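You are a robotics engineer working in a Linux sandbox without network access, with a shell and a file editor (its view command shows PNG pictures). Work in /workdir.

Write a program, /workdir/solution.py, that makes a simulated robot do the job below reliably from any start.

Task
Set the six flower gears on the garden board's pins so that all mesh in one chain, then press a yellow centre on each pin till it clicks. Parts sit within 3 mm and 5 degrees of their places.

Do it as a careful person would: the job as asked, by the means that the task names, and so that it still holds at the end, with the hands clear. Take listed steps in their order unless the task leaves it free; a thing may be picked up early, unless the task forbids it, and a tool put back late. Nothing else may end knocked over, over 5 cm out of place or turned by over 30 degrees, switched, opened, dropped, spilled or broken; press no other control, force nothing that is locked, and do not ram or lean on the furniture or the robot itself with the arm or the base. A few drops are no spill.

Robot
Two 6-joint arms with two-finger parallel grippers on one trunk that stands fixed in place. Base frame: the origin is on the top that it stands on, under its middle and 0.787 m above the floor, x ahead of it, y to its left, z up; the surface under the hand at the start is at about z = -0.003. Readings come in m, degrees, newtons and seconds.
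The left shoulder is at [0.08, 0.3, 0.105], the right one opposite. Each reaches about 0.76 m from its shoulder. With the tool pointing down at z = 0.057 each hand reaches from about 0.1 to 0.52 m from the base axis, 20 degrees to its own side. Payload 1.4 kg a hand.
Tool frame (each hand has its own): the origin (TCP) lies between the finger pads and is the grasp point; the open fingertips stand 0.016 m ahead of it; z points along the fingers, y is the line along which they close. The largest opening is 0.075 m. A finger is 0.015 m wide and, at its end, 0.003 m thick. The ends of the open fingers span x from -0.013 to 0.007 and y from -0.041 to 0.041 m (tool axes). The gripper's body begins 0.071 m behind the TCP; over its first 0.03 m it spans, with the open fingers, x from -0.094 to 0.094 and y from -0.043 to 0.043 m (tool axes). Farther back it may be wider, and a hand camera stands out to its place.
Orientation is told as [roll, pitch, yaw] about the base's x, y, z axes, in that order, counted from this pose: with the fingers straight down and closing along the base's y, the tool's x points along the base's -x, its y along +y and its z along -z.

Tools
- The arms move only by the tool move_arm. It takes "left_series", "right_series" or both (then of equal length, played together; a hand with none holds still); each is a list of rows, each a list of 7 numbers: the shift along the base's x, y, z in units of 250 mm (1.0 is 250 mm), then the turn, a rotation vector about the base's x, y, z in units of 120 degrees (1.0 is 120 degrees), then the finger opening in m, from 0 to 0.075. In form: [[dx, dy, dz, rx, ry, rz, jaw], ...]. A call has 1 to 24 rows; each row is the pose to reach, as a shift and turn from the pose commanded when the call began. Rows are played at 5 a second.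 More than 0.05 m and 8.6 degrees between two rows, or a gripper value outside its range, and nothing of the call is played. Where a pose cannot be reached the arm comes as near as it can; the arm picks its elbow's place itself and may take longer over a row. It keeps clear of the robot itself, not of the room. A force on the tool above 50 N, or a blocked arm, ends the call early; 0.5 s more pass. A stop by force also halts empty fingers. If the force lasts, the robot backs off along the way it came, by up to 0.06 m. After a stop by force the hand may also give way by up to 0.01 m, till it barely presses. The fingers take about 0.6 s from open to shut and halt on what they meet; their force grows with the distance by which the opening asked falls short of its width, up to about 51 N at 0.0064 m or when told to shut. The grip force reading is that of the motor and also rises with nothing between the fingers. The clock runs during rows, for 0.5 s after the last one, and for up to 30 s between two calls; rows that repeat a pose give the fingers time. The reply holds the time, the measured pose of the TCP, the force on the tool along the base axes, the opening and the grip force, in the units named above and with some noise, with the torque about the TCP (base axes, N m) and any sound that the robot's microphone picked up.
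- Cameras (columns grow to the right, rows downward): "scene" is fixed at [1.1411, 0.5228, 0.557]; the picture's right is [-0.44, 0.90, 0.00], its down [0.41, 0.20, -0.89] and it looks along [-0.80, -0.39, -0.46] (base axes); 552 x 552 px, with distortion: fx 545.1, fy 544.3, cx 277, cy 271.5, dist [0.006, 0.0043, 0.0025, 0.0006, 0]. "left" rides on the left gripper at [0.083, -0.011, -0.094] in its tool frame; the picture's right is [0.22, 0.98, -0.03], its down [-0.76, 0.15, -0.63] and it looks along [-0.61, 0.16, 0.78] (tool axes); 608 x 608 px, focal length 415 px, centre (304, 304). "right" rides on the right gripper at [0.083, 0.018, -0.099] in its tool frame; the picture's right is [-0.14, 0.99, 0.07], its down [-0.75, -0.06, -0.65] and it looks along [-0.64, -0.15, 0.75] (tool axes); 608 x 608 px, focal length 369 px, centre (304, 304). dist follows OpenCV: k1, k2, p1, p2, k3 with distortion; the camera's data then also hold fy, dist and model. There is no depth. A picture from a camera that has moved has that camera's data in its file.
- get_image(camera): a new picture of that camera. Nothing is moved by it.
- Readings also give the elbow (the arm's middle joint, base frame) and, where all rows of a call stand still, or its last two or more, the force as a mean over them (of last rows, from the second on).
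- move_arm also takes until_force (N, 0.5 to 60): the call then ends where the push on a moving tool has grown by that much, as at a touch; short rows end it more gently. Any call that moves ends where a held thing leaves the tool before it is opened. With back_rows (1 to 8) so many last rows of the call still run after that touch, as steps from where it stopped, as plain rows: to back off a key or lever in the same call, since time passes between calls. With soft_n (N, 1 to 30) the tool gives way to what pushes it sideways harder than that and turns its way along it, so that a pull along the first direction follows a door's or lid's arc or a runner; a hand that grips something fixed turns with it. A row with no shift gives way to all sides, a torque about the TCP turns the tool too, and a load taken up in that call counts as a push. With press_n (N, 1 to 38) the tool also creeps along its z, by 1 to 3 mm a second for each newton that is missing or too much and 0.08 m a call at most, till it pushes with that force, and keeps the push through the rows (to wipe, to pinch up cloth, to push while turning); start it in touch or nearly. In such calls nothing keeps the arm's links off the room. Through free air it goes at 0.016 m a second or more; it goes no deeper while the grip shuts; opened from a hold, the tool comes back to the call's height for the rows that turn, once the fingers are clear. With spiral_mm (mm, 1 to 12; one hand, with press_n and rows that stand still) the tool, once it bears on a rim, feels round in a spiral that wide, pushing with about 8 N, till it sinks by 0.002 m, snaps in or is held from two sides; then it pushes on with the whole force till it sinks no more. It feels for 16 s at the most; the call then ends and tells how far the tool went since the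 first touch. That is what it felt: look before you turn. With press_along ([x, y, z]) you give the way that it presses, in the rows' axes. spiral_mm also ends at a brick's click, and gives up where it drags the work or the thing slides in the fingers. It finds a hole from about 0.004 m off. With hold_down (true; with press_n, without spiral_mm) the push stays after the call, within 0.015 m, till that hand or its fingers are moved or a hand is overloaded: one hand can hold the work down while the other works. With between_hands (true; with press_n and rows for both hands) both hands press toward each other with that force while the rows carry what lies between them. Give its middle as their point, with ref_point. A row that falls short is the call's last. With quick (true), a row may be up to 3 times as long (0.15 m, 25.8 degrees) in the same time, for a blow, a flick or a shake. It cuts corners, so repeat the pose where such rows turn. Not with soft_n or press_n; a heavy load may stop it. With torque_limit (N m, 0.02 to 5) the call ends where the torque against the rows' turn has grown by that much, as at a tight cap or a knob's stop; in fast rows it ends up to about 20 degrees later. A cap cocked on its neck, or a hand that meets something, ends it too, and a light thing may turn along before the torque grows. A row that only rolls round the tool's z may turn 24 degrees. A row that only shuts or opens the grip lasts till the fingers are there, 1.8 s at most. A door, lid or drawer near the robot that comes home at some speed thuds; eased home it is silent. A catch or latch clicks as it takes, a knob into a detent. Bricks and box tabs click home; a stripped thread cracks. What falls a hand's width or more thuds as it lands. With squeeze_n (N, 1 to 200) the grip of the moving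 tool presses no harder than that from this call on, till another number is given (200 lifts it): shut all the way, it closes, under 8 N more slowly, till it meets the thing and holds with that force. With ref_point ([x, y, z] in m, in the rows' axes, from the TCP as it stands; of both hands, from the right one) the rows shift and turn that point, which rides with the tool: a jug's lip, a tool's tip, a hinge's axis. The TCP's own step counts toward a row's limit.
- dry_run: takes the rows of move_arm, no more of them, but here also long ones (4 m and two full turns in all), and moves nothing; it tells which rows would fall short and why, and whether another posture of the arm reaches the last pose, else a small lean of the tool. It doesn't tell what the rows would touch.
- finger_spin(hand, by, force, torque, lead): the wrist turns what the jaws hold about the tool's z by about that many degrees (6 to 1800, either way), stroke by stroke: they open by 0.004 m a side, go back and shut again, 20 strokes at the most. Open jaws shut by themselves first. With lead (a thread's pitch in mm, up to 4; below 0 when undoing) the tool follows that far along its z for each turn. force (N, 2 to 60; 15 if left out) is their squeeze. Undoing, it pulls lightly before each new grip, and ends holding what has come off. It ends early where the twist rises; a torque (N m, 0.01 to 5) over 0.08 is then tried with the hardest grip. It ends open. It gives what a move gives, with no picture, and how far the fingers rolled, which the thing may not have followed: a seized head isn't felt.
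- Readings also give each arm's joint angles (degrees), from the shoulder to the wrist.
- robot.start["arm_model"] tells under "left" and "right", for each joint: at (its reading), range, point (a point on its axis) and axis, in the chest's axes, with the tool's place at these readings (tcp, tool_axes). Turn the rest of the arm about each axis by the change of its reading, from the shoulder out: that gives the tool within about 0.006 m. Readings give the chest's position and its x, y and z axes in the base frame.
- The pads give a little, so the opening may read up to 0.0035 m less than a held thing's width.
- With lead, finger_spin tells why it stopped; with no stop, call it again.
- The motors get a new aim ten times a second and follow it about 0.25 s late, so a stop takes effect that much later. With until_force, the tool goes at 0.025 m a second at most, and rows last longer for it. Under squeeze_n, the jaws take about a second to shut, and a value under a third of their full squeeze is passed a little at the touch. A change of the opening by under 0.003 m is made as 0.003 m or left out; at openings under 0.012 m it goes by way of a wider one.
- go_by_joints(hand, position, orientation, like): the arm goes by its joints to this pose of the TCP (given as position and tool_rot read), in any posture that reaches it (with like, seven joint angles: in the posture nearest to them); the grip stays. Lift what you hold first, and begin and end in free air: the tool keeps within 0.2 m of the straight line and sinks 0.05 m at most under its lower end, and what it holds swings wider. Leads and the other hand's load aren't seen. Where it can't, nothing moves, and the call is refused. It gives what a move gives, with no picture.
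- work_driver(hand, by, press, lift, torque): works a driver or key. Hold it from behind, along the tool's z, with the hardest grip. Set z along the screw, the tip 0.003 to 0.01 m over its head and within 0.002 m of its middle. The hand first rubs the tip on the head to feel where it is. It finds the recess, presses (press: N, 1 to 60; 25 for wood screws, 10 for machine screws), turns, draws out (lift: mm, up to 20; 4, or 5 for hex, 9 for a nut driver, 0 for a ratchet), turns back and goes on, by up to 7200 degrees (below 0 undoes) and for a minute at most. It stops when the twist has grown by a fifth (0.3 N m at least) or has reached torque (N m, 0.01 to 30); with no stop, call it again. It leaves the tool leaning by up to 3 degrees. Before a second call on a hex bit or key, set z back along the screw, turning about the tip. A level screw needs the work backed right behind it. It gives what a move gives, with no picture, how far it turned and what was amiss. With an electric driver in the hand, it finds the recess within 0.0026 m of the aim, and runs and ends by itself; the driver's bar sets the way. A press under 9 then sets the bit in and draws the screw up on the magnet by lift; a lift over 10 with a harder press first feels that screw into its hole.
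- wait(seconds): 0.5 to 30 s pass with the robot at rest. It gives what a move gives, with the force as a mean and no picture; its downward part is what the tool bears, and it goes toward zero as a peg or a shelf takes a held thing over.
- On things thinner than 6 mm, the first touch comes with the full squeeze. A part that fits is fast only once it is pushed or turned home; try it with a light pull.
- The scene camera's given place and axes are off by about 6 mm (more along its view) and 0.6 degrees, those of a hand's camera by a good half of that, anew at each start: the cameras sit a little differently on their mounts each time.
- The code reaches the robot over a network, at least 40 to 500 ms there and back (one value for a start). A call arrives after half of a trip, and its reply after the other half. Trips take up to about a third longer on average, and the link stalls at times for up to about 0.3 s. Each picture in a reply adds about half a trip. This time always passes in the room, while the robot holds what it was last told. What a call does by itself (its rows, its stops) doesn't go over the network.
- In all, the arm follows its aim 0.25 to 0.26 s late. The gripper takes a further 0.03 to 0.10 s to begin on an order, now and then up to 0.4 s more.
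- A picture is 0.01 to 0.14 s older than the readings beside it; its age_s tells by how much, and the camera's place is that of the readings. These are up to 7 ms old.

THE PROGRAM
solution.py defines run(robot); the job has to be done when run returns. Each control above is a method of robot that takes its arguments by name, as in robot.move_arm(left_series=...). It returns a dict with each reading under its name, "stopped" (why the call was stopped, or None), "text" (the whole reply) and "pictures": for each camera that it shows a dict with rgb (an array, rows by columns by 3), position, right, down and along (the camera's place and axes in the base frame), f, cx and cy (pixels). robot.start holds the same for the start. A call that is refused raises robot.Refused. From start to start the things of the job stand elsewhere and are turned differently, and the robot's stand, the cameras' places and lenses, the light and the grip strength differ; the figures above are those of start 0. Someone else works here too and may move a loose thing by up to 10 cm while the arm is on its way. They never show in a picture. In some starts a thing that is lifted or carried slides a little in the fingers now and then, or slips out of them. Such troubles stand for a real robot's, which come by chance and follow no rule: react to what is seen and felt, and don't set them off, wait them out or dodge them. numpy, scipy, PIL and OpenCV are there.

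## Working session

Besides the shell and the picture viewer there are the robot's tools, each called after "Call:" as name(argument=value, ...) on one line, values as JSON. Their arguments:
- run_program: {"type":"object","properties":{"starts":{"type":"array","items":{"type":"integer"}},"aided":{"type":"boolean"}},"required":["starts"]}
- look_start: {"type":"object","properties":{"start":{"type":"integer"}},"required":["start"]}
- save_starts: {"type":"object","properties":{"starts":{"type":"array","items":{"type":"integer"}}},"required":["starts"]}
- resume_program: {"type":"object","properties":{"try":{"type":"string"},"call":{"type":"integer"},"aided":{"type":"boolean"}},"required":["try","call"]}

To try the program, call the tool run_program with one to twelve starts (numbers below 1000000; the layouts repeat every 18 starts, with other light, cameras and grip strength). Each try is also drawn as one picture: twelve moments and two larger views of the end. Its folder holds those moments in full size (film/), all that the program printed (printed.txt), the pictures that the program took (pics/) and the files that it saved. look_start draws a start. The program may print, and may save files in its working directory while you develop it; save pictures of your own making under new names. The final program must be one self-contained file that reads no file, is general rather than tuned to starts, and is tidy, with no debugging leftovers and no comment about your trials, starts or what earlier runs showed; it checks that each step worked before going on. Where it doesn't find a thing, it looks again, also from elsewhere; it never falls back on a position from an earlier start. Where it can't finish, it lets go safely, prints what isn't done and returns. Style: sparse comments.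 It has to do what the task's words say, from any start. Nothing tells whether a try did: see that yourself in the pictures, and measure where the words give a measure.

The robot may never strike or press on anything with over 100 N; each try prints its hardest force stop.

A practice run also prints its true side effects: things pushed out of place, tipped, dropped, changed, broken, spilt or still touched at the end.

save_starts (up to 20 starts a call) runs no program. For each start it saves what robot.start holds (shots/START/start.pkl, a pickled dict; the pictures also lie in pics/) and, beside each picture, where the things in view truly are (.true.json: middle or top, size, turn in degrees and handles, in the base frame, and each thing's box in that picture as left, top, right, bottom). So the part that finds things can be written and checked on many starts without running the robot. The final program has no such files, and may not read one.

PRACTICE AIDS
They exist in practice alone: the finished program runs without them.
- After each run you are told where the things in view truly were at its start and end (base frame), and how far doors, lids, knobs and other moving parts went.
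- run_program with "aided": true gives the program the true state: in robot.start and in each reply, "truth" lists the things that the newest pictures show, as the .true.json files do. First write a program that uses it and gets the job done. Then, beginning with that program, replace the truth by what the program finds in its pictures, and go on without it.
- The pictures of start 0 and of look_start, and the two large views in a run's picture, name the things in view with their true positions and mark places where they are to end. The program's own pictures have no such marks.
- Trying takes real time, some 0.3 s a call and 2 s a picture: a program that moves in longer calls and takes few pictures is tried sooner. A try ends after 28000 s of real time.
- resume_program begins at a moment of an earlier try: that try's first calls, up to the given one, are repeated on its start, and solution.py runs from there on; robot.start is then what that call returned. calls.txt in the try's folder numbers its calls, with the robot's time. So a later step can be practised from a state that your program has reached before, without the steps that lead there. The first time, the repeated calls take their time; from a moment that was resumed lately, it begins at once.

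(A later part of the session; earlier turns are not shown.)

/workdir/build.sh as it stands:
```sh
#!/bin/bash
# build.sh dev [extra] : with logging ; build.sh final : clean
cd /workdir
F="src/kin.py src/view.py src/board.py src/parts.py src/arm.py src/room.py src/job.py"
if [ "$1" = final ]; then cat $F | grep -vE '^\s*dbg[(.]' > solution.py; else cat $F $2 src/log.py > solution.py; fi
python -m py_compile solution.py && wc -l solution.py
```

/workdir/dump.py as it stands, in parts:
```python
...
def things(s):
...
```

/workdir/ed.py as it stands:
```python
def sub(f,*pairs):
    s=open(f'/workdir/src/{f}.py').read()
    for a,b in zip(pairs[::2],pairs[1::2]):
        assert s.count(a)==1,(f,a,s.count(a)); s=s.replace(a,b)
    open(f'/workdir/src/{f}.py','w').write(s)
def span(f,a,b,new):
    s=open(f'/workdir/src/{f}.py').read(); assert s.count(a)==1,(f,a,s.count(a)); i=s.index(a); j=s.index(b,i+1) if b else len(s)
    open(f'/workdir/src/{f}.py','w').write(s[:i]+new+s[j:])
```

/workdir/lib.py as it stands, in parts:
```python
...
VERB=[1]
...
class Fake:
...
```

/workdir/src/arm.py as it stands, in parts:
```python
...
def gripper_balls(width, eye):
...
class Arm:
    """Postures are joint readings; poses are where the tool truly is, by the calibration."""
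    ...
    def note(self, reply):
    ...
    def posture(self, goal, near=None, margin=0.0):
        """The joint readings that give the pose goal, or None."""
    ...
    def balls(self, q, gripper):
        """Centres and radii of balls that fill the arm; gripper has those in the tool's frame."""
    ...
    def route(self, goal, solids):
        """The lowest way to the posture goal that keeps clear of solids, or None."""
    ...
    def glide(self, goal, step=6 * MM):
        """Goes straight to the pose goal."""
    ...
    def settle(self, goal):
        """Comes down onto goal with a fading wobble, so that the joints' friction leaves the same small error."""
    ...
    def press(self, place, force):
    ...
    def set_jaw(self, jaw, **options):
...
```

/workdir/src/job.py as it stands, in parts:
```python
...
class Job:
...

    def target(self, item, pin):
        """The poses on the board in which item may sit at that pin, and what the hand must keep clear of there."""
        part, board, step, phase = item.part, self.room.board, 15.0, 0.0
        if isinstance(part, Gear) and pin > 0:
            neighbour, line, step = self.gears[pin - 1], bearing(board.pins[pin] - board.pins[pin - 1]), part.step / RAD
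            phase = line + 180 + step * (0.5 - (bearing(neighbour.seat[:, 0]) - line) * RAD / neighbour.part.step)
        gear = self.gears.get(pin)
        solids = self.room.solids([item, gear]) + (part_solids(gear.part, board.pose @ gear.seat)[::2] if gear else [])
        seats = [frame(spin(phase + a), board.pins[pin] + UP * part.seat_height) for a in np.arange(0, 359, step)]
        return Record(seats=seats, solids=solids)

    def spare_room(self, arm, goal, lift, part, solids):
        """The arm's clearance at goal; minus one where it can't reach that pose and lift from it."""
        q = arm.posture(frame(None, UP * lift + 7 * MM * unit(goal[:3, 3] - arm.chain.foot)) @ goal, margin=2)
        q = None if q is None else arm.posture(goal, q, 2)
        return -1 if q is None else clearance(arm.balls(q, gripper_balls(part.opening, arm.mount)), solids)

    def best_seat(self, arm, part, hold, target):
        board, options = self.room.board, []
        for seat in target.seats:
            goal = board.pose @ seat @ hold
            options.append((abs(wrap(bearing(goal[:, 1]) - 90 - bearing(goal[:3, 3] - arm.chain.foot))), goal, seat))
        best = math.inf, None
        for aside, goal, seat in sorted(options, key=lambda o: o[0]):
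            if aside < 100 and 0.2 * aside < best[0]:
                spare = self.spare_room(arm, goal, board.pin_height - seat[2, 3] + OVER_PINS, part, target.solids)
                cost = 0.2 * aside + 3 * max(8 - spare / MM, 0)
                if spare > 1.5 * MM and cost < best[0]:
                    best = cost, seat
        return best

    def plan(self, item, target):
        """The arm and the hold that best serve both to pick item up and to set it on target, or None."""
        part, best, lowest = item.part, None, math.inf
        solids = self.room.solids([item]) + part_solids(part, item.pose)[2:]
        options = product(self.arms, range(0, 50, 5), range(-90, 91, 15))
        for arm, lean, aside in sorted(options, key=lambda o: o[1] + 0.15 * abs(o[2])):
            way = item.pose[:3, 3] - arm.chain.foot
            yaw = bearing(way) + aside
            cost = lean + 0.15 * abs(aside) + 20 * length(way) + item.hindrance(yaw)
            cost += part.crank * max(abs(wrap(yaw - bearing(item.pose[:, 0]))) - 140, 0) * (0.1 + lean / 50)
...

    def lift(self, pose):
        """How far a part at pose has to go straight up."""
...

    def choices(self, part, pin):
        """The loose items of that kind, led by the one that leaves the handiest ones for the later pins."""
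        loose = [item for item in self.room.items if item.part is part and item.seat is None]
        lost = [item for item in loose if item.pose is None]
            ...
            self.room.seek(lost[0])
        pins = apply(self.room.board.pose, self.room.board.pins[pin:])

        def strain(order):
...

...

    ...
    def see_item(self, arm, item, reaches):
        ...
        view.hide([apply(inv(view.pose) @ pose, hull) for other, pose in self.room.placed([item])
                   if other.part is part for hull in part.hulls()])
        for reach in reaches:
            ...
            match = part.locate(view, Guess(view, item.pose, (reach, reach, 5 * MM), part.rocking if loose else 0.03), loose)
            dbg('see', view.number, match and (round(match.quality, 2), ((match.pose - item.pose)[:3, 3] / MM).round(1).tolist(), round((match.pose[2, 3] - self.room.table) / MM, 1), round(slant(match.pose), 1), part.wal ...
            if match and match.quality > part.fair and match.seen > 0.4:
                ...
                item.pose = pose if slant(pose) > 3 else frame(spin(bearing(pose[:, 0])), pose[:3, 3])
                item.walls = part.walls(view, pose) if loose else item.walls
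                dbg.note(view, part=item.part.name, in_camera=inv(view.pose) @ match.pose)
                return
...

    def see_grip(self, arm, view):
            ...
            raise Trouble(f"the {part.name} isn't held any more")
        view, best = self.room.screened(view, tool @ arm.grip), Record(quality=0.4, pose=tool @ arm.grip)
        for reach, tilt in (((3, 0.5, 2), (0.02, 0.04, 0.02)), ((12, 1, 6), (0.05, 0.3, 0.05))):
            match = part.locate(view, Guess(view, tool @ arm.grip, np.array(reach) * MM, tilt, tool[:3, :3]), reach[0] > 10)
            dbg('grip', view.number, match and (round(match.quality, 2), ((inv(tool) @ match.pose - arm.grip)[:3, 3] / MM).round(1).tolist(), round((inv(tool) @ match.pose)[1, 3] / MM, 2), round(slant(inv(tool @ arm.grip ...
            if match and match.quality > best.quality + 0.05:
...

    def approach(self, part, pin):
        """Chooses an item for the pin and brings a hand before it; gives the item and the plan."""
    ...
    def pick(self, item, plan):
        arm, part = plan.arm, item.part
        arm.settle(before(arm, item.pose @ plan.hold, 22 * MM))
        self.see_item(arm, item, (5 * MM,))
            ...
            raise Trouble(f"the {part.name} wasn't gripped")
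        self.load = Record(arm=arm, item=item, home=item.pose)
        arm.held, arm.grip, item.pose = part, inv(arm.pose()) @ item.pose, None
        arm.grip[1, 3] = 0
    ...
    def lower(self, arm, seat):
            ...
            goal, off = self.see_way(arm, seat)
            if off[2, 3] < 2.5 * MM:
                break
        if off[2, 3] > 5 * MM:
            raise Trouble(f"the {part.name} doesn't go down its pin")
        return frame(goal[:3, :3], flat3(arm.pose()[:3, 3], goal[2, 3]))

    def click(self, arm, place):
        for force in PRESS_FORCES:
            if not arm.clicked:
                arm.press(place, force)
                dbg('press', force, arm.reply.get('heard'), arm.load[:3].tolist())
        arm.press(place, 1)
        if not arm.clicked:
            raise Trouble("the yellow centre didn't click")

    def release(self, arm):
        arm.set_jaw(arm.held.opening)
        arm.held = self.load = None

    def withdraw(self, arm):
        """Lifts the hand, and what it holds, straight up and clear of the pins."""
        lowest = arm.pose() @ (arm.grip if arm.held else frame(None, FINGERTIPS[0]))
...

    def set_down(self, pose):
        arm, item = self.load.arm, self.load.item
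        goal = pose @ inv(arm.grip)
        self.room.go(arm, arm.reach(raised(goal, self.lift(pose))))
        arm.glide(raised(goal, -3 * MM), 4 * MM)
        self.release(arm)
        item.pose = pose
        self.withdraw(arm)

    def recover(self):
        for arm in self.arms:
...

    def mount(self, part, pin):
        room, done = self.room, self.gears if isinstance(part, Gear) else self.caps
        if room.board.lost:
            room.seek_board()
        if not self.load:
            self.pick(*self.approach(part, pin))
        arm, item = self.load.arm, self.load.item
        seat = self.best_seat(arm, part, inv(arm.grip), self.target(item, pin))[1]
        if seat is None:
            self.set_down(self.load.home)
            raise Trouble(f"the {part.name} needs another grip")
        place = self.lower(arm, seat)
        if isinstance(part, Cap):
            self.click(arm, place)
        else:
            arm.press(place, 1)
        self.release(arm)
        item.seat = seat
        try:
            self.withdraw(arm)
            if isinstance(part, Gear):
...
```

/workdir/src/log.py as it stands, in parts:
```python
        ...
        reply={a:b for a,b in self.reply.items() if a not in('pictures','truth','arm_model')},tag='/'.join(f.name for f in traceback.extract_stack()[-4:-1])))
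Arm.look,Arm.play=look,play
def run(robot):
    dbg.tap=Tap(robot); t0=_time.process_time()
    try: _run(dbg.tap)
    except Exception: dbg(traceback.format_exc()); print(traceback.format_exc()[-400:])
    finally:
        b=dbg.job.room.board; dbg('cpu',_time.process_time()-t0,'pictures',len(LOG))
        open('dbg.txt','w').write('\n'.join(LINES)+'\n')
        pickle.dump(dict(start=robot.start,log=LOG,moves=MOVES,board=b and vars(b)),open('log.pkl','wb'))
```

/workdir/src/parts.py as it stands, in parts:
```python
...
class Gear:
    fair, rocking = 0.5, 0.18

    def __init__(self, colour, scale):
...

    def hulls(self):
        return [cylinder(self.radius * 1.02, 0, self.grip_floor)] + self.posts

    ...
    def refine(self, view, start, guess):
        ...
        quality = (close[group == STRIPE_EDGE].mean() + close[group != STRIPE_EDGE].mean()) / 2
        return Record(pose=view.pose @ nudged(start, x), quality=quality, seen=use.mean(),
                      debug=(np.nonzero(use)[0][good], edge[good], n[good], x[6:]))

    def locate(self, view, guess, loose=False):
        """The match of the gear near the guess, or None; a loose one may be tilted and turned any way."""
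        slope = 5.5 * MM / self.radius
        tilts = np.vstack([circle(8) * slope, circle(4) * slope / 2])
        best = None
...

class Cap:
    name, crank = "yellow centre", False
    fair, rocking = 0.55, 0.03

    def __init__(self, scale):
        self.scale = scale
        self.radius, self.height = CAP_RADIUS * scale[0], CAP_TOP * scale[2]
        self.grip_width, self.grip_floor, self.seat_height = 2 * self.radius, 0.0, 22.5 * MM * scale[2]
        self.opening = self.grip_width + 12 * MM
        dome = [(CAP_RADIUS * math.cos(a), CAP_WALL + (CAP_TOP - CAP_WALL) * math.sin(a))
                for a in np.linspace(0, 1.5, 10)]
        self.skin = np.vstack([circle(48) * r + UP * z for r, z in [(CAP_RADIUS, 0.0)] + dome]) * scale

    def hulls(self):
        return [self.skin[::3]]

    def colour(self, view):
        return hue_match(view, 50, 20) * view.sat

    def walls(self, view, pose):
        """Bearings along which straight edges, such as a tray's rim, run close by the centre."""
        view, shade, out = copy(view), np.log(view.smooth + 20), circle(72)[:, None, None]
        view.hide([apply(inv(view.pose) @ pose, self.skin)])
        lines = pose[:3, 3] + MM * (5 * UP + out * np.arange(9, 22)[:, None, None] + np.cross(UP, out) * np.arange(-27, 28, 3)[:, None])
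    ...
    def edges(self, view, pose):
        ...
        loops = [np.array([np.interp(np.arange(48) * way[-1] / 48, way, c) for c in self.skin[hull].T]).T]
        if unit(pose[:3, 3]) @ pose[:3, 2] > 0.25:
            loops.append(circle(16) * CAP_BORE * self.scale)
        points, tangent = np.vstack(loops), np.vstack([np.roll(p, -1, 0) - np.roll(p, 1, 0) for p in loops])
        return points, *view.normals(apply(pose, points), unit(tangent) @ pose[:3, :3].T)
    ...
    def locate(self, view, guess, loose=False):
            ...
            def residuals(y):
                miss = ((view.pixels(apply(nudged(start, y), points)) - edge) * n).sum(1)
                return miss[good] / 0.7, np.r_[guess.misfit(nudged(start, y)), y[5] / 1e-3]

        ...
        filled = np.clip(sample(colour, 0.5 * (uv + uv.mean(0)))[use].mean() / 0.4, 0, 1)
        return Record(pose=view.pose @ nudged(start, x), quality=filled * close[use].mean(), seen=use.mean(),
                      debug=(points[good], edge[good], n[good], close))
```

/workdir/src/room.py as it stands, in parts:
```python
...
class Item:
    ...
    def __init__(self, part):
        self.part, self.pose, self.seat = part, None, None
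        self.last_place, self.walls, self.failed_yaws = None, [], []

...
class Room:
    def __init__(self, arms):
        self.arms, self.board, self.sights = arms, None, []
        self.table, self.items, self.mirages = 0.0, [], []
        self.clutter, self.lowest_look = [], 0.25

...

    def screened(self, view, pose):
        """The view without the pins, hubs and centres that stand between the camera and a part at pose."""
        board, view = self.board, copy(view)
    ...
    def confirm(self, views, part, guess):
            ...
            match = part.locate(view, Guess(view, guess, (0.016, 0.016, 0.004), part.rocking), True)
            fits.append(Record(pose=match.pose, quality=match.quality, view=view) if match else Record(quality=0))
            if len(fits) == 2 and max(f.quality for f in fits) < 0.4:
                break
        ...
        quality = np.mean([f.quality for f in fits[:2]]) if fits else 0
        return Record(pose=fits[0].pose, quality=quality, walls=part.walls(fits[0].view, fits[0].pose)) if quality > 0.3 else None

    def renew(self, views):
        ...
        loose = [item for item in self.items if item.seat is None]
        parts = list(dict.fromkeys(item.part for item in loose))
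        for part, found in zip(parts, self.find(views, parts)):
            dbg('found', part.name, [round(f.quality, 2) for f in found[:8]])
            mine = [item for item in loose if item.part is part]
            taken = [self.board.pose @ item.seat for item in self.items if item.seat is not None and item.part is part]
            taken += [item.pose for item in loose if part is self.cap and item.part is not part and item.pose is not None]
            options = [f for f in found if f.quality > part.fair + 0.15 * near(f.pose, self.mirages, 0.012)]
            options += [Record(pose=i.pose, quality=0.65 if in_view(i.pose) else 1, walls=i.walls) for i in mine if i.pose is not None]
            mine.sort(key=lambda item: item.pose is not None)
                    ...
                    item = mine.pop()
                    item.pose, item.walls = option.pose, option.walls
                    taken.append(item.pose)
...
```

View /workdir/v/a.png

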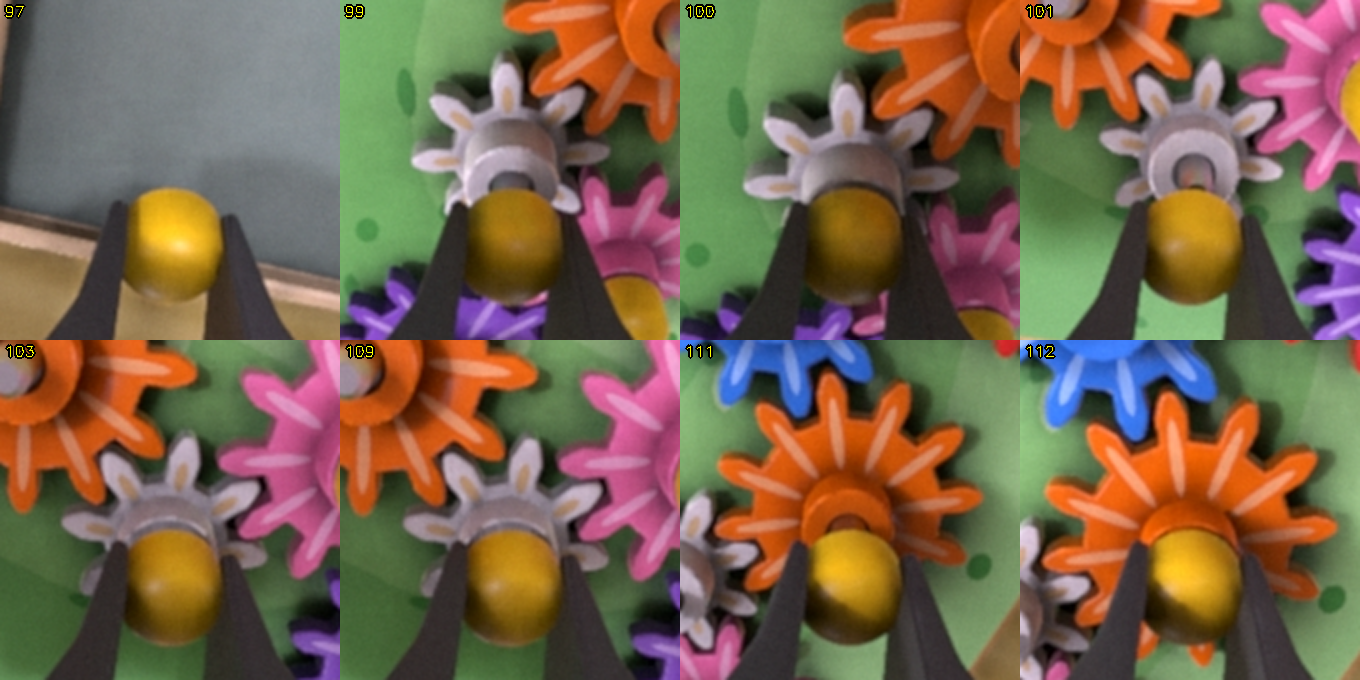

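```bash
cd /workdir && python t42.py 020_start6 350 357; python t42.py 020_start6 391 398; python t42.py 020_start6 439 447;python t42.py 020_start6 473 481; grep -h -B3 -A4 'no hand' runs/020_start1[12]/dbg.txt | grep -v board | tr -d ',()' | cut -c1-150
```

```text
350 M ['pick', 'glide'] [327.7 225.8  14.4] z [ 0.44  0.25 -0.86] aim [326. 227.  12.] [-0.4 -0.3  1.6]  0.0344
351 M ['pick', 'set_jaw'] [327.2 226.1  13.2] z [ 0.43  0.25 -0.86] aim [326. 227.  12.] [ 0.3 -0.5  2.1]  0.0206
352 M ['pick', 'glide'] [326.2 226.6  34.1] z [ 0.43  0.26 -0.87] aim [328. 227.  38.] [ 0.1 -0.3  0.1]  0.0206
353 V 125 [0.33, 0.228, 0.025] 1 [0.016, 0.034] grip [ 2.7  0.  19.6]
354 M ['go', 'travel'] [378.3 174.2 133.1] z [ 0.45  0.13 -0.88] aim [378. 174. 133.] [-0.9  1.3 -1.6] thud 0.0
355 M ['recover', 'set_jaw'] [378.6 174.7 133.3] z [ 0.45  0.13 -0.88] aim [378. 174. 133.] [-0.8  0.5 -1.2]  0.0
356 M ['release', 'set_jaw'] [378.6 174.7 133.3] z [ 0.45  0.13 -0.88] aim [378. 174. 133.] [ 0.  -0.6 -0.5]  0.0339
357 M ['park', 'travel'] [308.  411.1 261.5] z [ 0.4   0.17 -0.9 ] aim [306. 411. 264.] [ 0.6 -0.5  0.1]  0.0339
391 V 137 [0.57, 0.397, -0.001] 0 [-0.01, 0.008] grip [ 2.   0.1 20. ]
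392 M ['pick', 'glide'] [561.1 396.    5.6] z [ 0.69  0.13 -0.71] aim [565. 397.   1.] [-4.8 -0.9  3.6]  0.0339
393 M ['pick', 'set_jaw'] [561.8 396.3   6.8] z [ 0.69  0.13 -0.71] aim [565. 397.   1.] [-1.9 -0.1  1.6]  0.0205
394 M ['pick', 'glide'] [562.5 396.3  20.8] z [ 0.68  0.12 -0.72] aim [566. 397.  30.] [ 0.6  0.  -0.1]  0.0205
395 V 138 [0.571, 0.398, 0.012] 1 [0.003, 0.021] grip [ 3.7  0.  22.2]
396 M ['go', 'travel'] [580.3 345.8 114.3] z [ 0.69  0.06 -0.72] aim [580. 346. 114.] [-1.9  0.2 -0.2]  0.0
397 M ['recover', 'set_jaw'] [580.2 346.2 114.7] z [ 0.69  0.06 -0.72] aim [580. 346. 114.] [0.5 0.4 0.3]  0.0
398 M ['release', 'set_jaw'] [580.2 346.3 114.7] z [ 0.69  0.06 -0.72] aim [580. 346. 114.] [ 0.8 -0.2  0.5]  0.0339
439 V 155 [0.54, 0.165, -0.001] 180 [-0.01, 0.008] grip [ 3.3  0.2 20.6]
440 M ['pick', 'glide'] [533.4 168.1   7.5] z [ 0.68 -0.19 -0.71] aim [535. 168.   6.] [-1.5 -0.2 -0.1]  0.0339
441 M ['pick', 'set_jaw'] [533.4 167.9   7.7] z [ 0.68 -0.19 -0.71] aim [535. 168.   6.] [-0.5  0.9  0.7]  0.0203
442 M ['pick', 'glide'] [533.3 167.9  24.9] z [ 0.67 -0.19 -0.72] aim [536. 168.  34.] [ 1.3 -0.8 -0.9]  0.0203
443 V 156 [0.539, 0.164, 0.015] 179 [0.006, 0.024] grip [ 3.3  0.  19.3]
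444 M ['go', 'travel'] [522.6 168.9  43.9] z [ 0.6  -0.19 -0.78] aim [522. 170.  38.] [0.3 0.2 0.2]  0.0203
445 M ['set_down', 'glide'] [526.9 166.6  22.1] z [ 0.61 -0.2  -0.77] aim [527. 167.  22.] [ 0.3 -1.2  1.1]  0.0
446 M ['recover', 'set_jaw'] [527.6 165.6  22.8] z [ 0.61 -0.21 -0.76] aim [527. 167.  22.] [-0.9 -0.2 -0.2]  0.0
447 M ['release', 'set_jaw'] [527.7 165.5  22.9] z [ 0.61 -0.21 -0.76] aim [527. 167.  22.] [ 0.9  0.  -0.1]  0.0339
473 V 166 [0.54, 0.198, -0.001] 180 [-0.01, 0.008] grip [-5.   2.6 30.9]
474 M ['pick', 'glide'] [532.5 200.3   7. ] z [ 0.69 -0.14 -0.71] aim [534. 199.   6.] [-0.8  0.8  0.1]  0.0339
475 M ['pick', 'set_jaw'] [532.6 200.7   6.9] z [ 0.69 -0.14 -0.71] aim [534. 199.   6.] [-0.8  0.   0.5]  0.0206
476 M ['pick', 'glide'] [533.  200.9  24.2] z [ 0.68 -0.14 -0.72] aim [535. 199.  34.] [ 0.3 -0.6 -0.4]  0.0206
477 V 167 [0.541, 0.199, 0.016] 179 [0.007, 0.024] grip [ 2.4  0.  19.3]
478 M ['go', 'travel'] [521.5 201.2  43.3] z [ 0.58 -0.1  -0.81] aim [520. 201.  38.] [ 0.1 -0.5  1.3]  0.0206
479 M ['set_down', 'glide'] [521.9 201.2  16.1] z [ 0.58 -0.1  -0.81] aim [520. 201.  10.] [-0.4 -0.3  0.6]  0.0206
480 M ['release', 'set_jaw'] [521.9 201.2  14. ] z [ 0.58 -0.1  -0.81] aim [520. 201.  10.] [-0.8  0.2  0.8]  0.0336
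481 M ['withdraw', 'glide'] [520.3 202.2  29.8] z [ 0.56 -0.09 -0.82] aim [522. 201.  39.] [ 0.4  0.  -0.1]  0.0336
324 487 OFF [0.2 -0.2 2.9] -0.0 1.6 [-1.9 2.4 2.3]
325 490 press 10 snap [-1.1 1.1 7.1]
328 494 plan yellow centre None
328 494 TROUBLE no hand can bring the yellow centre to its pin
332 505 found yellow centre [0.83]
332 505 plan yellow centre 'left' 30 0 7 40
334 512 see 124 0.64 [0.1 -0.2 0.8] 3.1 2.7 []
336 515 see 125 0.69 [1.0 -0.6 -0.5] 2.6 2.4 []
--
292 475 OFF [0.7 0.7 0.3] 0.1 0.4 [-0.1 0.4 4.3]
293 477 press 10 snap [0.3 0.2 6.1]
296 481 plan yellow centre None
296 481 TROUBLE no hand can bring the yellow centre to its pin
303 497 found yellow centre [0.89 0.83 0.67 0.39 0.34]
303 497 plan yellow centre 'left' 5 0 2 35
306 507 see 110 0.93 [4.2 -7.1 0.3] -2.3 0.6 []
308 510 see 111 0.84 [-0.8 0.4 2.8] 0.4 0.8 []
```

```bash
cd /workdir && rm -rf src_old4 && cp -r src src_old4 && cat > e4.py <<'EOF'
from ed import *
span('parts','class Cap:','    def hulls(self):\n        return [self.skin','''class Cap:
    """A centre that stands upright, lies on its side (turn 90, its dome along x) or upside down (turn 180)."""
    name, crank = "yellow centre", False
    fair, rocking = 0.55, 0.01

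    def __init__(self, scale, turn=0, forms=None):
        self.turn, self.forms = turn, forms or [self]
        self.radius, self.tall = CAP_RADIUS * scale[0], CAP_TOP * scale[2]
        self.grip_width, self.grip_floor, self.seat_height = 2 * self.radius, 0.0, 22.5 * MM * scale[2]
        self.opening, self.height = self.grip_width + 12 * MM, self.grip_width if turn == 90 else self.tall
        dome = [(CAP_RADIUS * math.cos(a), CAP_WALL + (CAP_TOP - CAP_WALL) * math.sin(a))
                for a in np.linspace(0, 1.5, 10)]
        self.body = self.resting(turn)
        self.skin = apply(self.body, np.vstack([circle(48) * r + UP * z for r, z in [(CAP_RADIUS, 0.0)] + dome]) * scale)
        self.bore = apply(self.body, circle(16) * CAP_BORE * scale)
        if not turn:
            self.forms += [Cap(scale, other, self.forms) for other in (90, 180)]

    def resting(self, turn):
        R = rot([0, turn * RAD, 0])
        return frame(R, UP * (self.radius * abs(R[2, 0]) + self.tall / 2 * abs(R[2, 2])) - R[:, 2] * self.tall / 2)

''')
sub('parts',
"""        if unit(pose[:3, 3]) @ pose[:3, 2] > 0.25:
            loops.append(circle(16) * CAP_BORE * self.scale)
""","""        if unit(pose[:3, 3]) @ (pose @ self.body)[:3, 2] > 0.25:
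            loops.append(self.bore)
""",
"""    def locate(self, view, guess, loose=False):
        colour, size, x = self.colour(view), guess.pixels_per_mm, np.zeros(6)
        start = self.search(view, guess, colour)
""","""    def refine(self, view, guess, colour):
        start, size, x = self.search(view, guess, colour), guess.pixels_per_mm, np.zeros(6)
""",
"y[5] / 1e-3]","y[5] / (0.2 if self.turn == 90 else 1e-3)]",
"""        return Record(pose=view.pose @ nudged(start, x), quality=filled * close[use].mean(), seen=use.mean(),
                      debug=(points[good], edge[good], n[good], close))
""","""        if len(uv) > 48:
            middle = uv[48:].mean(0)
            face, hole = (np.median(sample(view.val, middle + share * (uv[48:] - middle))) for share in (1.4, 0.5))
            filled *= np.interp(hole / (face + 1), (0.8, 0.97), (1.2, 0.7))
        return Record(part=self, pose=view.pose @ nudged(start, x), quality=filled * close[use].mean(), seen=use.mean())

    def locate(self, view, guess, loose=False):
        \"\"\"The match of a centre near the guess, or None; a loose one may lie any way up.\"\"\"
        colour = self.colour(view)
        best = first = self.refine(view, guess, colour)
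        for form in self.forms if loose and first and first.quality > 0.25 else ():
            for yaw in range(0, 360, 30) if form.turn == 90 else (0,):
                near = Guess(view, first.pose @ frame(spin(yaw)), (4 * MM, 4 * MM, 2 * MM), self.rocking)
                found = form.refine(view, near, colour)
                if found and found.quality > best.quality:
                    best = found
        return best
""",
"""        return Record(pose=view.pose @ nudged(start, x), quality=quality, seen=use.mean(),
                      debug=(np.nonzero(use)[0][good], edge[good], n[good], x[6:]))
""","""        return Record(part=self, pose=view.pose @ nudged(start, x), quality=quality, seen=use.mean())
""",
"    fair, rocking = 0.5, 0.18\n","    fair, rocking, turn = 0.5, 0.18, 0\n")
sub('room',
"""            fits.append(Record(pose=match.pose, quality=match.quality, view=view) if match else Record(quality=0))
""","""            fits.append(Record(**vars(match), view=view) if match else Record(quality=0))
""",
"""        return Record(pose=fits[0].pose, quality=quality, walls=part.walls(fits[0].view, fits[0].pose)) if quality > 0.3 else None
""","""        if quality < 0.3:
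            return None
        return Record(part=fits[0].part, pose=fits[0].pose, quality=quality, walls=fits[0].part.walls(fits[0].view, fits[0].pose))
""",
"""        parts = list(dict.fromkeys(item.part for item in loose))
""","""        parts = list(dict.fromkeys(item.kind for item in loose))
""",
"[round(f.quality, 2) for f in found[:8]]","[(round(float(f.quality), 2), f.part.turn) for f in found[:8]]",
"mine = [item for item in loose if item.part is part]","mine = [item for item in loose if item.kind is part]",
"if item.seat is not None and item.part is part]","if item.seat is not None and item.kind is part]",
"if part is self.cap and item.part is not part","if part is self.cap and item.kind is not part",
"Record(pose=i.pose, quality=0.65 if in_view(i.pose) else 1, walls=i.walls)","Record(**vars(i), quality=0.65 if in_view(i.pose) else 2)",
"item.pose, item.walls = option.pose, option.walls","item.part, item.pose, item.walls = option.part, option.pose, option.walls",
"""        self.part, self.pose, self.seat = part, None, None
""","""        self.kind, self.part, self.pose, self.seat = part, part, None, None
""",
"""        self.table, self.items, self.mirages = 0.0, [], []
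""","""        self.table, self.items, self.mirages, self.vacated = 0.0, [], [], []
""",
"""    def screened(self, view, pose):
""","""    def free_spots(self, item):
        \"\"\"Level places where item can be put down: where gears lay, and on the board.\"\"\"
        board, solids = self.board, self.solids([item])
        spots = self.vacated + list(apply(board.pose, box(*[np.linspace(-h, h, 7) for h in board.half - 0.02], (0,))))
        ring = np.c_[np.vstack([circle(24) * r for r in np.linspace(0, item.part.radius + 0.01, 7)]), np.zeros(7 * 24)]
        return [spot for spot in spots if clearance(ring + [*spot + UP * 4 * MM, 0], solids) > 0]

    def screened(self, view, pose):
""")
span('job','    def target(','    def lift(','''    def target(self, item, pin):
        """The poses in which item may sit at that pin, and what the hand must keep clear of there."""
        part, board, step, phase = item.part, self.room.board, 15.0, 0.0
        if isinstance(part, Gear) and pin > 0:
            neighbour, line, step = self.gears[pin - 1], bearing(board.pins[pin] - board.pins[pin - 1]), part.step / RAD
            phase = line + 180 + step * (0.5 - (bearing(neighbour.seat[:, 0]) - line) * RAD / neighbour.part.step)
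        gear = self.gears.get(pin)
        solids = self.room.solids([item, gear]) + (part_solids(gear.part, board.pose @ gear.seat)[::2] if gear else [])
        poses = [board.pose @ frame(spin(phase + a), board.pins[pin] + UP * part.seat_height) for a in np.arange(0, 359, step)]
        return Record(poses=poses, solids=solids, final=True, tip=0)

    def detours(self, item, pin):
        """Targets on the way to the pin: they tip a fallen centre toward upright, or bring a part to a handier place."""
        part, solids = item.part, self.room.solids([item])
        end = item.pose[:3, 3] if part.turn else apply(self.room.board.pose, self.room.board.pins[pin])
        foot = min((arm.chain.foot for arm in self.arms), key=lambda foot: length(foot - end))
        spots = sorted(self.room.free_spots(item), key=lambda s: abs(length(s - foot) - 0.27) + 2 * (s[2] - self.room.table))
        for tip, spot in product((75, 0) if part.turn else (0,), spots):
            if (length(spot - foot) < 0.42) if tip else (length(spot - item.pose[:3, 3]) > 0.02 or part.turn):
                yaws = bearing(spot - foot) + (np.array([-90, 90, -70, 70, -110, 110]) if part.turn else np.arange(0, 360, 30))
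                tipped = part.resting(part.turn - tip) @ inv(part.body) if tip else frame()
                yield Record(poses=[frame(spin(yaw), spot) @ tipped for yaw in yaws], solids=solids, final=False, tip=tip)

    def spare_room(self, arm, pose, hold, part, solids, margin):
        """The arm's clearance with that hold on a part at pose; minus one where it can't reach there and lift from there."""
        goal = pose @ hold
        outward = 3.5 * MM * margin * unit(goal[:3, 3] - arm.chain.foot)
        q = arm.posture(frame(None, UP * self.lift(pose) + outward) @ goal, margin=margin)
        q = None if q is None else arm.posture(goal, q, margin)
        return -1 if q is None else clearance(arm.balls(q, gripper_balls(part.opening, arm.mount)), solids)

    def best_end(self, arm, part, hold, target, margin):
        """The cost and the pose of the best way to set a part, held so, on target."""
        def aside(pose):
            goal = pose @ hold
            return abs(wrap(bearing(goal[:, 1]) - 90 - bearing(goal[:3, 3] - arm.chain.foot)))

        best = math.inf, None
        for pose in sorted(target.poses, key=aside):
            if aside(pose) < 115 and 0.2 * aside(pose) < best[0]:
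                spare = self.spare_room(arm, pose, hold, part, target.solids, margin)
                cost = 0.2 * aside(pose) + 3 * max(8 - spare / MM, 0)
                if spare > (0.7 * margin if target.final else -1) * MM and cost < best[0]:
                    best = cost, pose
        return best

    def holds(self, item, margin):
        """The ways in which a hand can pick item up, cheapest first."""
        part, found = item.part, []
        solids = self.room.solids([item]) + part_solids(part, item.pose)[2:]
        for arm, lean in product(self.arms, range(-40 if part.turn else 0, 50, 5)):
            way, own = item.pose[:3, 3] - arm.chain.foot, bearing(item.pose[:, 0])
            yaws = [own, own + 180] * bool(part.turn) + [bearing(way) + a for a in range(-90, 91, 15) if part.turn != 90]
            for yaw in yaws if length(way) < 0.72 else ():
                hold = hold_on(part, yaw - own, lean)
                spare = self.spare_room(arm, item.pose, hold, part, solids, margin)
                if spare > (margin - 2) * MM:
                    cost = abs(lean) + 0.15 * abs(wrap(yaw - bearing(way))) + 20 * length(way) + 3 * max(8 - spare / MM, 0)
                    cost += item.hindrance(yaw) + part.crank * max(abs(wrap(yaw - own)) - 140, 0) * (0.1 + lean / 50)
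                    found.append(Record(arm=arm, hold=hold, yaw=yaw, cost=cost))
                    dbg.note(Record(log=vars(found[-1])), text=(arm.side, lean, round(wrap(yaw - bearing(way))), round(spare / MM)))
        return sorted(found, key=lambda h: h.cost)

    def plan(self, item, targets, margin):
        """The hold that best serves both to pick item up and to set it on the first possible target, or None."""
        holds = self.holds(item, margin)
        for target in targets:
            best, lowest = None, math.inf
            for h in holds:
                if h.cost < lowest and not (target.tip and abs(h.hold[0, 1]) > 0.1):
                    cost, end = self.best_end(h.arm, item.part, h.hold, target, margin)
                    if h.cost + cost < lowest and h.arm.posture(before(h.arm, item.pose @ h.hold, 50 * MM)) is not None:
                        best, lowest = Record(**vars(h), item=item, end=end, final=target.final), h.cost + cost
            if best:
                dbg('plan', item.part.name, item.part.turn, best.text, round(lowest), margin, '' if target.final else ('DETOUR', target.tip, best.end[:3, 3].round(3).tolist()))
                return best
        return None

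    def best_plan(self, kind, pin):
        items = self.choices(kind, pin)
        for direct, margin, item in product((True, False), (2, 0), items):
            if not (direct and item.part.turn):
                plan = self.plan(item, [self.target(item, pin)] if direct else self.detours(item, pin), margin)
                if plan:
                    return plan
        items[0].lose(items[0].pose[:3, 3])
        raise Trouble(f"no hand can bring the {kind.name} to its pin")

''')
sub('job',
"""    def choices(self, part, pin):""","""    def choices(self, kind, pin):""",
"if item.part is part and item.seat is None]","if item.kind is kind and item.seat is None]",
"""        pins = apply(self.room.board.pose, self.room.board.pins[pin:])
""","""        open_pins = [pin] + [p for p in self.gears if p != pin and p not in self.caps]
        pins = apply(self.room.board.pose, self.room.board.pins[open_pins])
""",
"if other.part is part for hull in part.hulls()])","if other.kind is item.kind for hull in other.part.hulls()])",
"dbg('see', view.number, match and (round","dbg('see', view.number, match and (match.part.turn, round",
"""                item.walls = part.walls(view, pose) if loose else item.walls
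""","""                item.part, item.walls = match.part, match.part.walls(view, pose) if loose else item.walls
""")
span('job',"        view, best = self.room.screened(view, tool @ arm.grip)","            dbg('grip'",'''        pose = tool @ arm.grip
        view, best = self.room.screened(view, pose), Record(quality=0.4, pose=pose)
        across = unit(np.cross(tool[:3, 1], (pose - view.pose)[:3, 3]))
        axes = np.c_[across, tool[:3, 1], np.cross(across, tool[:3, 1])]
        # A centre's outline between the fingers tells neither its distance nor its tilt.
        free = 1 if isinstance(part, Gear) else 0.02
        for reach, tilt in (((3, 0.5, 2 * free), (0.02, 0.04, 0.02)), ((12, 0.5, 6 * free), (0.05, 0.3 * free, 0.05))):
            match = part.locate(view, Guess(view, pose, np.array(reach) * MM, free * np.array(tilt), axes), reach[2] > 2)
''')
span('job','    def approach(','        arm.settle(before','''    def approach(self, kind, pin):
        """Chooses an item for the pin and brings a hand before it; gives the plan."""
        for _ in range(4):
            plan = self.best_plan(kind, pin)
            arm, item, was = plan.arm, plan.item, copy(plan.item)
            arm.jaw = kind.opening
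            self.room.go(arm, arm.reach(before(arm, item.pose @ plan.hold, 50 * MM)))
            self.see_item(arm, item, (16 * MM, 45 * MM))
            change, harder = inv(was.pose) @ item.pose, item.hindrance(plan.yaw) - was.hindrance(plan.yaw)
            if item.part is was.part and harder < 15 and length(change[:2, 3]) < 12 * MM and length(rotvec(change[:3, :3])) < 15 * RAD:
                return plan
        raise Trouble(f"the {kind.name} doesn't lie still")

    def pick(self, plan):
        arm, item, part = plan.arm, plan.item, plan.item.part
''')
sub('job',
"self.load = Record(arm=arm, item=item, home=item.pose)\n","""self.load = Record(arm=arm, item=item, home=item.pose, tries=0)
        if isinstance(part, Gear) and slant(item.pose) < 1 and self.room.board.beyond(item.pose[:3, 3]) > 0:
            self.room.vacated.append(item.pose[:3, 3])
""",
"""            if off[2, 3] < 2.5 * MM:
                break
        if off[2, 3] > 5 * MM:
""","""            if off[2, 3] < 2.5 * MM:
                break
        if isinstance(part, Gear) and off[2, 3] > 5 * MM:
""")
span('job','    def click(','    def release(','''    def click(self, arm, place):
        for forces in (PRESS_FORCES[:-1], PRESS_FORCES):
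            for force in forces:
                if not arm.clicked:
                    arm.press(place, force)
                    dbg('press', force, arm.reply.get('heard'), arm.load[:3].tolist())
            arm.press(place, 1)
            if arm.clicked:
                return
            # Let go for a moment, a centre that is held askew settles square on its pin.
            arm.set_jaw(arm.width + 6 * MM)
            arm.set_jaw(0)
        raise Trouble("the yellow centre didn't click")

''')
span('job','    def set_down(','    def recover(','''    def set_down(self, pose):
        arm, item = self.load.arm, self.load.item
        goal = pose @ inv(arm.grip)
        self.room.go(arm, arm.reach(raised(goal, self.lift(pose))))
        arm.glide(raised(goal, -3 * MM), 4 * MM)
        self.release(arm)
        item.lose(pose[:3, 3])
        self.withdraw(arm)

''')
span('job','    def mount(','        place = self.lower(','''    def mount(self, part, pin):
        room, done = self.room, self.gears if isinstance(part, Gear) else self.caps
        if room.board.lost:
            room.seek_board()
        for _ in range(0 if self.load else 4):
            plan = self.approach(part, pin)
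            self.pick(plan)
            if plan.final:
                break
            self.set_down(plan.end)
        if not self.load:
            raise Trouble(f"the {part.name} still doesn't lie ready for its pin")
        arm, item = self.load.arm, self.load.item
        end = self.best_end(arm, part, inv(arm.grip), self.target(item, pin), -2)[1]
        self.load.tries += 1
        if end is None or item.part.turn or self.load.tries > 2:
            self.set_down(self.load.home)
            raise Trouble(f"the {part.name} needs another grip")
        seat = inv(room.board.pose) @ end
''')
sub('log',"Arm.look,Arm.play=look,play\n","""Arm.look,Arm.play=look,play
_travel=Arm.travel
def travel(self,goal,solids):
    n=self.held and self.held.name.split()[-1]
    if n and DROPS.get(n,0)>0 and not self.held.turn and 'lower' in [f.name for f in traceback.extract_stack()] and RNG.random()<0.6:
        P=self.route(goal,solids)
        if P and len(P)>4:
            DROPS[n]-=1; k=RNG.integers(1,len(P)-2); self.play(P[:k]); self.jaw=self.width+0.006; self.play(P[k:k+3]); self.set_jaw(0)
            raise Trouble('DEV DROP')
    _travel(self,goal,solids)
Arm.travel=travel
DROPS=globals().get('DROPS',{}); RNG=np.random.default_rng()
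""")
EOF
python e4.py; cat t26.py
```

```text
from lib import *
from dump import things
PINS=flat3(np.array([[103,-34],[67,17],[28,-10],[-7,25],[-48,-12],[-98,30]])*MM)
def world(s):
    start=pickle.load(open(f'shots/{s}/start.pkl','rb')); job=Job(Fake(start)); room=job.room; T=things(s)
    t=[t for t in T if t['name']=='garden board'][0]; S=t['size'][0]/0.3; room.table=t['foot_top_z'][0]
    b=room.board=Board(frame(spin(t['yaw']),[*t['centre'][:2],room.table+0.025]),S); b.pins=PINS*S; b.colours=('purple','pink','white','orange','blue','red')
    room.gears=[Gear(c,b.part_scale()) for c in b.colours]; room.cap=Cap(b.part_scale())
    for t in T:
        if 'size' not in t: continue
        n=t['name']; P=frame(spin(t.get('yaw',0)),[*t['centre'][:2],t['foot_top_z'][0]])
        if 'flower gear' in n: room.items.append(Item(room.gears[b.colours.index(n.split()[0])],P))
        elif n=='flower centre': room.items.append(Item(room.cap,P))
        elif t['size'][2]>0.06 and n!='garden board': room.clutter.append(solid(t['centre'],t['foot_top_z'][1]+0.02,0.01,np.array(t['size'][:2])/2,t['yaw']))
    return job
if __name__=='__main__':
  VERB[0]=0
  for s in range(18):
    job=world(s); room=job.room; o=[]; t0=time.time()
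    for pin,g in enumerate(room.gears):
        it=[i for i in room.items if i.part is g]
        if not it: it=[Item(g,None)]; room.items+=it; o.append('?')
        else:
            try: job.plan(it[0],pin); o.append('%s%d/%d/%d'%(dbg.plan[0][0],dbg.plan[1],dbg.plan[2],dbg.plan[4]))
            except Trouble: o.append('FAIL')
        it[0].seat=job.seats(g,pin)[0]; job.gears[pin]=it[0]
    o.append('|')
    for it in [i for i in room.items if i.part is room.cap]:
        r=''
        for pin in (0,2,5):
            try: job.plan(it,pin); r+=str(dbg.plan[1]//5)
            except Trouble: r+='X'
        o.append(r)
    print(s,' '.join(o),'%.0fs'%(time.time()-t0),flush=True)
```

```bash
cd /workdir && cat > t26.py <<'EOF'
from lib import *
from dump import things
PINS=flat3(np.array([[103,-34],[67,17],[28,-10],[-7,25],[-48,-12],[-98,30]])*MM)
dbg.note=lambda view,**k: view.log.update(k)
def mk(part,P):
    i=Item(part); i.pose=P; return i
def world(s):
    start=pickle.load(open(f'shots/{s}/start.pkl','rb')); job=Job(Fake(start)); room=job.room; T=things(s)
    t=[t for t in T if t['name']=='garden board'][0]; S=t['size'][0]/0.3; room.table=t['foot_top_z'][0]
    b=room.board=Board(frame(spin(t['yaw']),[*t['centre'][:2],room.table+0.025]),S); b.pins=PINS*S; b.colours=('purple','pink','white','orange','blue','red')
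    room.gears=[Gear(c,b.part_scale()) for c in b.colours]; room.cap=Cap(b.part_scale())
    for t in T:
        if 'size' not in t: continue
        n=t['name']; P=frame(spin(t.get('yaw',0)),[*t['centre'][:2],t['foot_top_z'][0]])
        if 'flower gear' in n: room.items.append(mk(room.gears[b.colours.index(n.split()[0])],P))
        elif n=='flower centre': room.items.append(mk(room.cap,P))
        elif t['size'][2]>0.06 and n!='garden board': room.clutter.append(solid(t['centre'],t['foot_top_z'][1]+0.02,0.01,np.array(t['size'][:2])/2,t['yaw']))
    return job
def tell(job,kind,pin):
    t=time.time()
    try: p=job.best_plan(kind,pin)
    except Trouble: return None,'FAIL(%.0fs)'%(time.time()-t)
    return p,'%s%d/%d'%(p.text[0][0],p.text[1],p.text[2])+('' if p.final else 'D%d(%.0fs)'%(slant(p.end)+.5,time.time()-t))
if __name__=='__main__':
  VERB[0]=0; rng=np.random.default_rng(0)
  for s in map(int,sys.argv[1:]):
    job=world(s); room=job.room; o=[]; t0=time.time()
    for pin,g in enumerate(room.gears):
        it=[i for i in room.items if i.part is g]
        if not it: it=[mk(g,None)]; room.items+=it; o.append('?')
        else: o.append(tell(job,g,pin)[1]); room.vacated.append(it[0].pose[:3,3])
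        it[0].seat=inv(room.board.pose)@job.target(it[0],pin).poses[0]; job.gears[pin]=it[0]
    o.append('|')
    caps=[i for i in room.items if i.part is room.cap]
    for pin in range(len(caps)-1):
        p,t=tell(job,room.cap,pin); o.append(t)
        if p: p.item.seat=inv(room.board.pose)@job.target(p.item,pin).poses[0]; job.caps[pin]=p.item
        else: break
    left=[i for i in caps if i.seat is None]; it=left[0]; room.items=[i for i in room.items if i not in left[1:]]
    for turn in (1,2):
        o.append('|')
        while True:
            xy=np.array([rng.uniform(.2,.58),rng.uniform(-.45,.55),room.table])
            if room.board.beyond(xy)>0.03: break
        it.part=room.cap.forms[turn]; it.pose=frame(spin(rng.uniform(0,360)),xy); o.append(str(xy[:2].round(2)))
        for k in range(5):
            p,t=tell(job,room.cap,5); o.append(t)
            if not p or p.final: break
            if slant(p.end)>30: it.part=room.cap.forms[it.part.turn//90-1]; it.pose=frame(spin(bearing(p.end[:,1])-90),flat3(p.end[:3,3],room.table+.005))
            else: it.pose=p.end
    print(s,' '.join(o),'%.0fs'%(time.time()-t0),flush=True)
EOF
(timeout 560 python t26.py 0 1 2 3 4 5 6 7 8 > /tmp/a.txt 2>&1 &  timeout 560 python t26.py 9 10 11 12 13 14 15 16 17 > /tmp/b.txt 2>&1; wait; cat /tmp/a.txt /tmp/b.txt)
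```

```text
0 r30/-30 l20/0 l15/0 r30/0 r15/0 l10/-75 | r30/0 l20/0 l15/0 l15/0 r15/0 | [ 0.44 -0.18] r0/-3D0(1s) r-30/-70D75(0s) r20/0 | [0.21 0.36] l-30/-55D75(1s) l-20/-69D75(1s) FAIL(2s) 21s
1 r40/0 l20/-15 l20/0 r35/0 r20/0 l0/-45 | l30/0 l20/0 r30/0 l10/0 r20/0 | [0.43 0.28] l35/19D75(0s) l0/0 | [0.56 0.37] l15/60D0(1s) l-25/-70D75(1s) l-25/69D75(0s) l0/0 20s
2 r5/30 l0/0 l0/0 r30/0 l0/-45 l0/60 | r5/0 l0/0 l0/0 l0/15 l0/0 | [ 0.53 -0.42] r0/97D0(1s) r35/70D75(0s) l30/0 | [0.27 0.41] l35/-14D75(1s) l-25/-108D75(0s) l0/0 11s
3 l30/0 l20/0 l0/0 l40/0 l0/15 l0/-15 | l5/0 l0/0 l0/0 l15/0 l0/0 | [ 0.31 -0.03] r0/-37D0(1s) r-30/-70D75(0s) l30/0 | [0.35 0.55] l0/15D0(2s) l-30/-70D75(1s) l-30/69D75(0s) l0/0 18s
4 l0/0 r5/0 r0/-60 l0/0 l10/0 r0/75 | l0/0 l0/0 l0/0 r0/0 r0/0 | [0.46 0.2 ] l35/82D75(0s) l10/0 | [ 0.35 -0.31] r-25/-97D75(1s) r-25/68D75(0s) r0/0 9s
5 l5/0 l10/0 l0/-15 l0/0 l0/-15 l0/0 | l0/15 l0/0 l0/-30 l0/0 l0/0 | [ 0.4  -0.14] r35/-30D75(0s) l5/0 | [0.54 0.48] l-20/108D75(1s) FAIL(0s) 8s
6 r0/0 l20/0 l25/0 r10/0 r20/0 l45/0 | l5/0 r0/0 l20/-30 r10/0 l30/0 | [0.35 0.44] l-25/56D75(0s) l45/15 | [ 0.44 -0.37] r0/15D0(2s) r-25/-75D75(1s) r-30/68D75(0s) r30/0 22s
7 r30/0 l10/30 l0/0 r20/0 r10/-15 l0/45 | r30/0 l10/45 l5/0 l0/45 r10/0 | [ 0.5  -0.21] r0/-56D0(1s) r-25/-70D75(0s) r0/0 | [ 0.22 -0.11] r-20/0D75(1s) r-25/68D75(0s) r0/0 16s
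8 r30/0 l5/-15 l20/0 r35/15 r45/15 l30/0 | l5/-15 r25/0 l10/0 l20/0 l15/0 | [0.37 0.35] l-30/75D75(0s) FAIL(2s) | [ 0.22 -0.05] r0/-45D0(2s) r-25/70D75(1s) r-25/-68D75(0s) l30/0 22s
9 l25/0 l25/-15 l10/15 r35/-15 l0/15 l0/0 | l25/0 l15/0 l10/0 l5/0 r20/0 | [ 0.44 -0.18] r0/-3D0(1s) r-30/70D75(0s) l20/0 | [0.21 0.36] l-30/-55D75(1s) l-25/69D75(0s) l0/0 19s
10 l5/0 l0/-15 l0/0 l35/0 l15/-15 l25/0 | l20/0 l0/0 l0/0 l5/0 l10/0 | [0.43 0.28] l35/19D75(0s) l20/0 | [0.56 0.37] l15/60D0(1s) l-25/-70D75(1s) l-20/-69D75(1s) FAIL(2s) 16s
11 r0/0 l15/30 l15/0 r15/0 r25/0 l30/15 | r0/0 r5/0 l10/0 r15/0 l15/0 | [ 0.53 -0.42] r0/97D0(1s) r-25/-110D75(0s) r35/0 | [0.27 0.41] l35/-14D75(1s) l-30/-89D75(0s) l30/0 17s
12 r0/0 l0/0 l0/0 r15/15 l20/15 l0/0 | r0/0 l0/0 l0/0 l0/0 l5/0 | [ 0.21 -0.33] r-30/-109D75(0s) r30/0 | [0.45 0.17] l35/-23D75(1s) l35/72D75(0s) l0/0 11s
13 r0/0 l0/0 l0/0 r10/15 r15/-15 l15/-90 | r0/0 r0/0 l0/0 r5/0 l5/0 | [0.58 0.53] l35/43D75(0s) l15/0 | [0.45 0.24] l35/-30D75(1s) l35/-72D75(0s) l15/0 10s
14 l15/0 l20/-15 l10/0 l35/0 l15/0 l30/0 | l40/0 l20/0 l5/0 l10/0 l15/0 | [0.25 0.27] l0/18D0(0s) l-20/-110D75(0s) FAIL(2s) | [0.32 0.04] r-15/-92D75(1s) FAIL(0s) 15s
15 l25/0 l20/0 l20/0 l25/0 l10/-15 l35/0 | l25/0 l15/0 l10/0 l10/0 l0/0 | [ 0.55 -0.09] r35/3D75(0s) l10/0 | [0.32 0.14] l25/-28D75(1s) FAIL(0s) 13s
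16 r30/0 r35/-15 l5/15 r25/0 l0/45 l0/-45 | r30/0 l10/0 l20/0 l0/0 r15/0 | [0.35 0.44] l-25/56D75(0s) l0/0 | [ 0.44 -0.37] r0/15D0(2s) r-25/-70D75(1s) r-30/-69D75(0s) r20/0 20s
17 r30/-15 l5/0 l0/0 r15/0 r10/0 l0/-15 | l15/30 l5/45 r20/0 l0/0 r5/0 | [ 0.5  -0.21] r0/-56D0(1s) r-25/-70D75(0s) r5/0 | [ 0.22 -0.11] r-25/0D75(1s) r-25/68D75(0s) r5/0 15s
```

```bash
cd /workdir && sed -i 's/flat3(p.end\[:3,3\],room.table+.005)/flat3(p.end[:3,3],room.table+.005 if room.board.beyond(p.end[:3,3])>0 else room.board.pose[2,3])/; s/            p,t=tell(job,room.cap,5); o.append(t)/            P=it.pose; p,t=tell(job,room.cap,5); o.append(t)\n            if not p: it.pose=P; o.append(str((P[:3,3].round(3),len(room.free_spots(it)),len(job.holds(it,0)))))/' t26.py; (timeout 560 python t26.py 0 1 2 3 4 5 6 7 8 > /tmp/a.txt 2>&1 &  timeout 560 python t26.py 9 10 11 12 13 14 15 > /tmp/b.txt 2>&1; wait; cat /tmp/a.txt /tmp/b.txt | grep FAIL)
```

```text
(no output)
```

```bash
cd /workdir && printf "\nDROPS={'centre':4}\n" > src/drops.py && ./build.sh dev src/drops.py
```

```text
2010 solution.py
```

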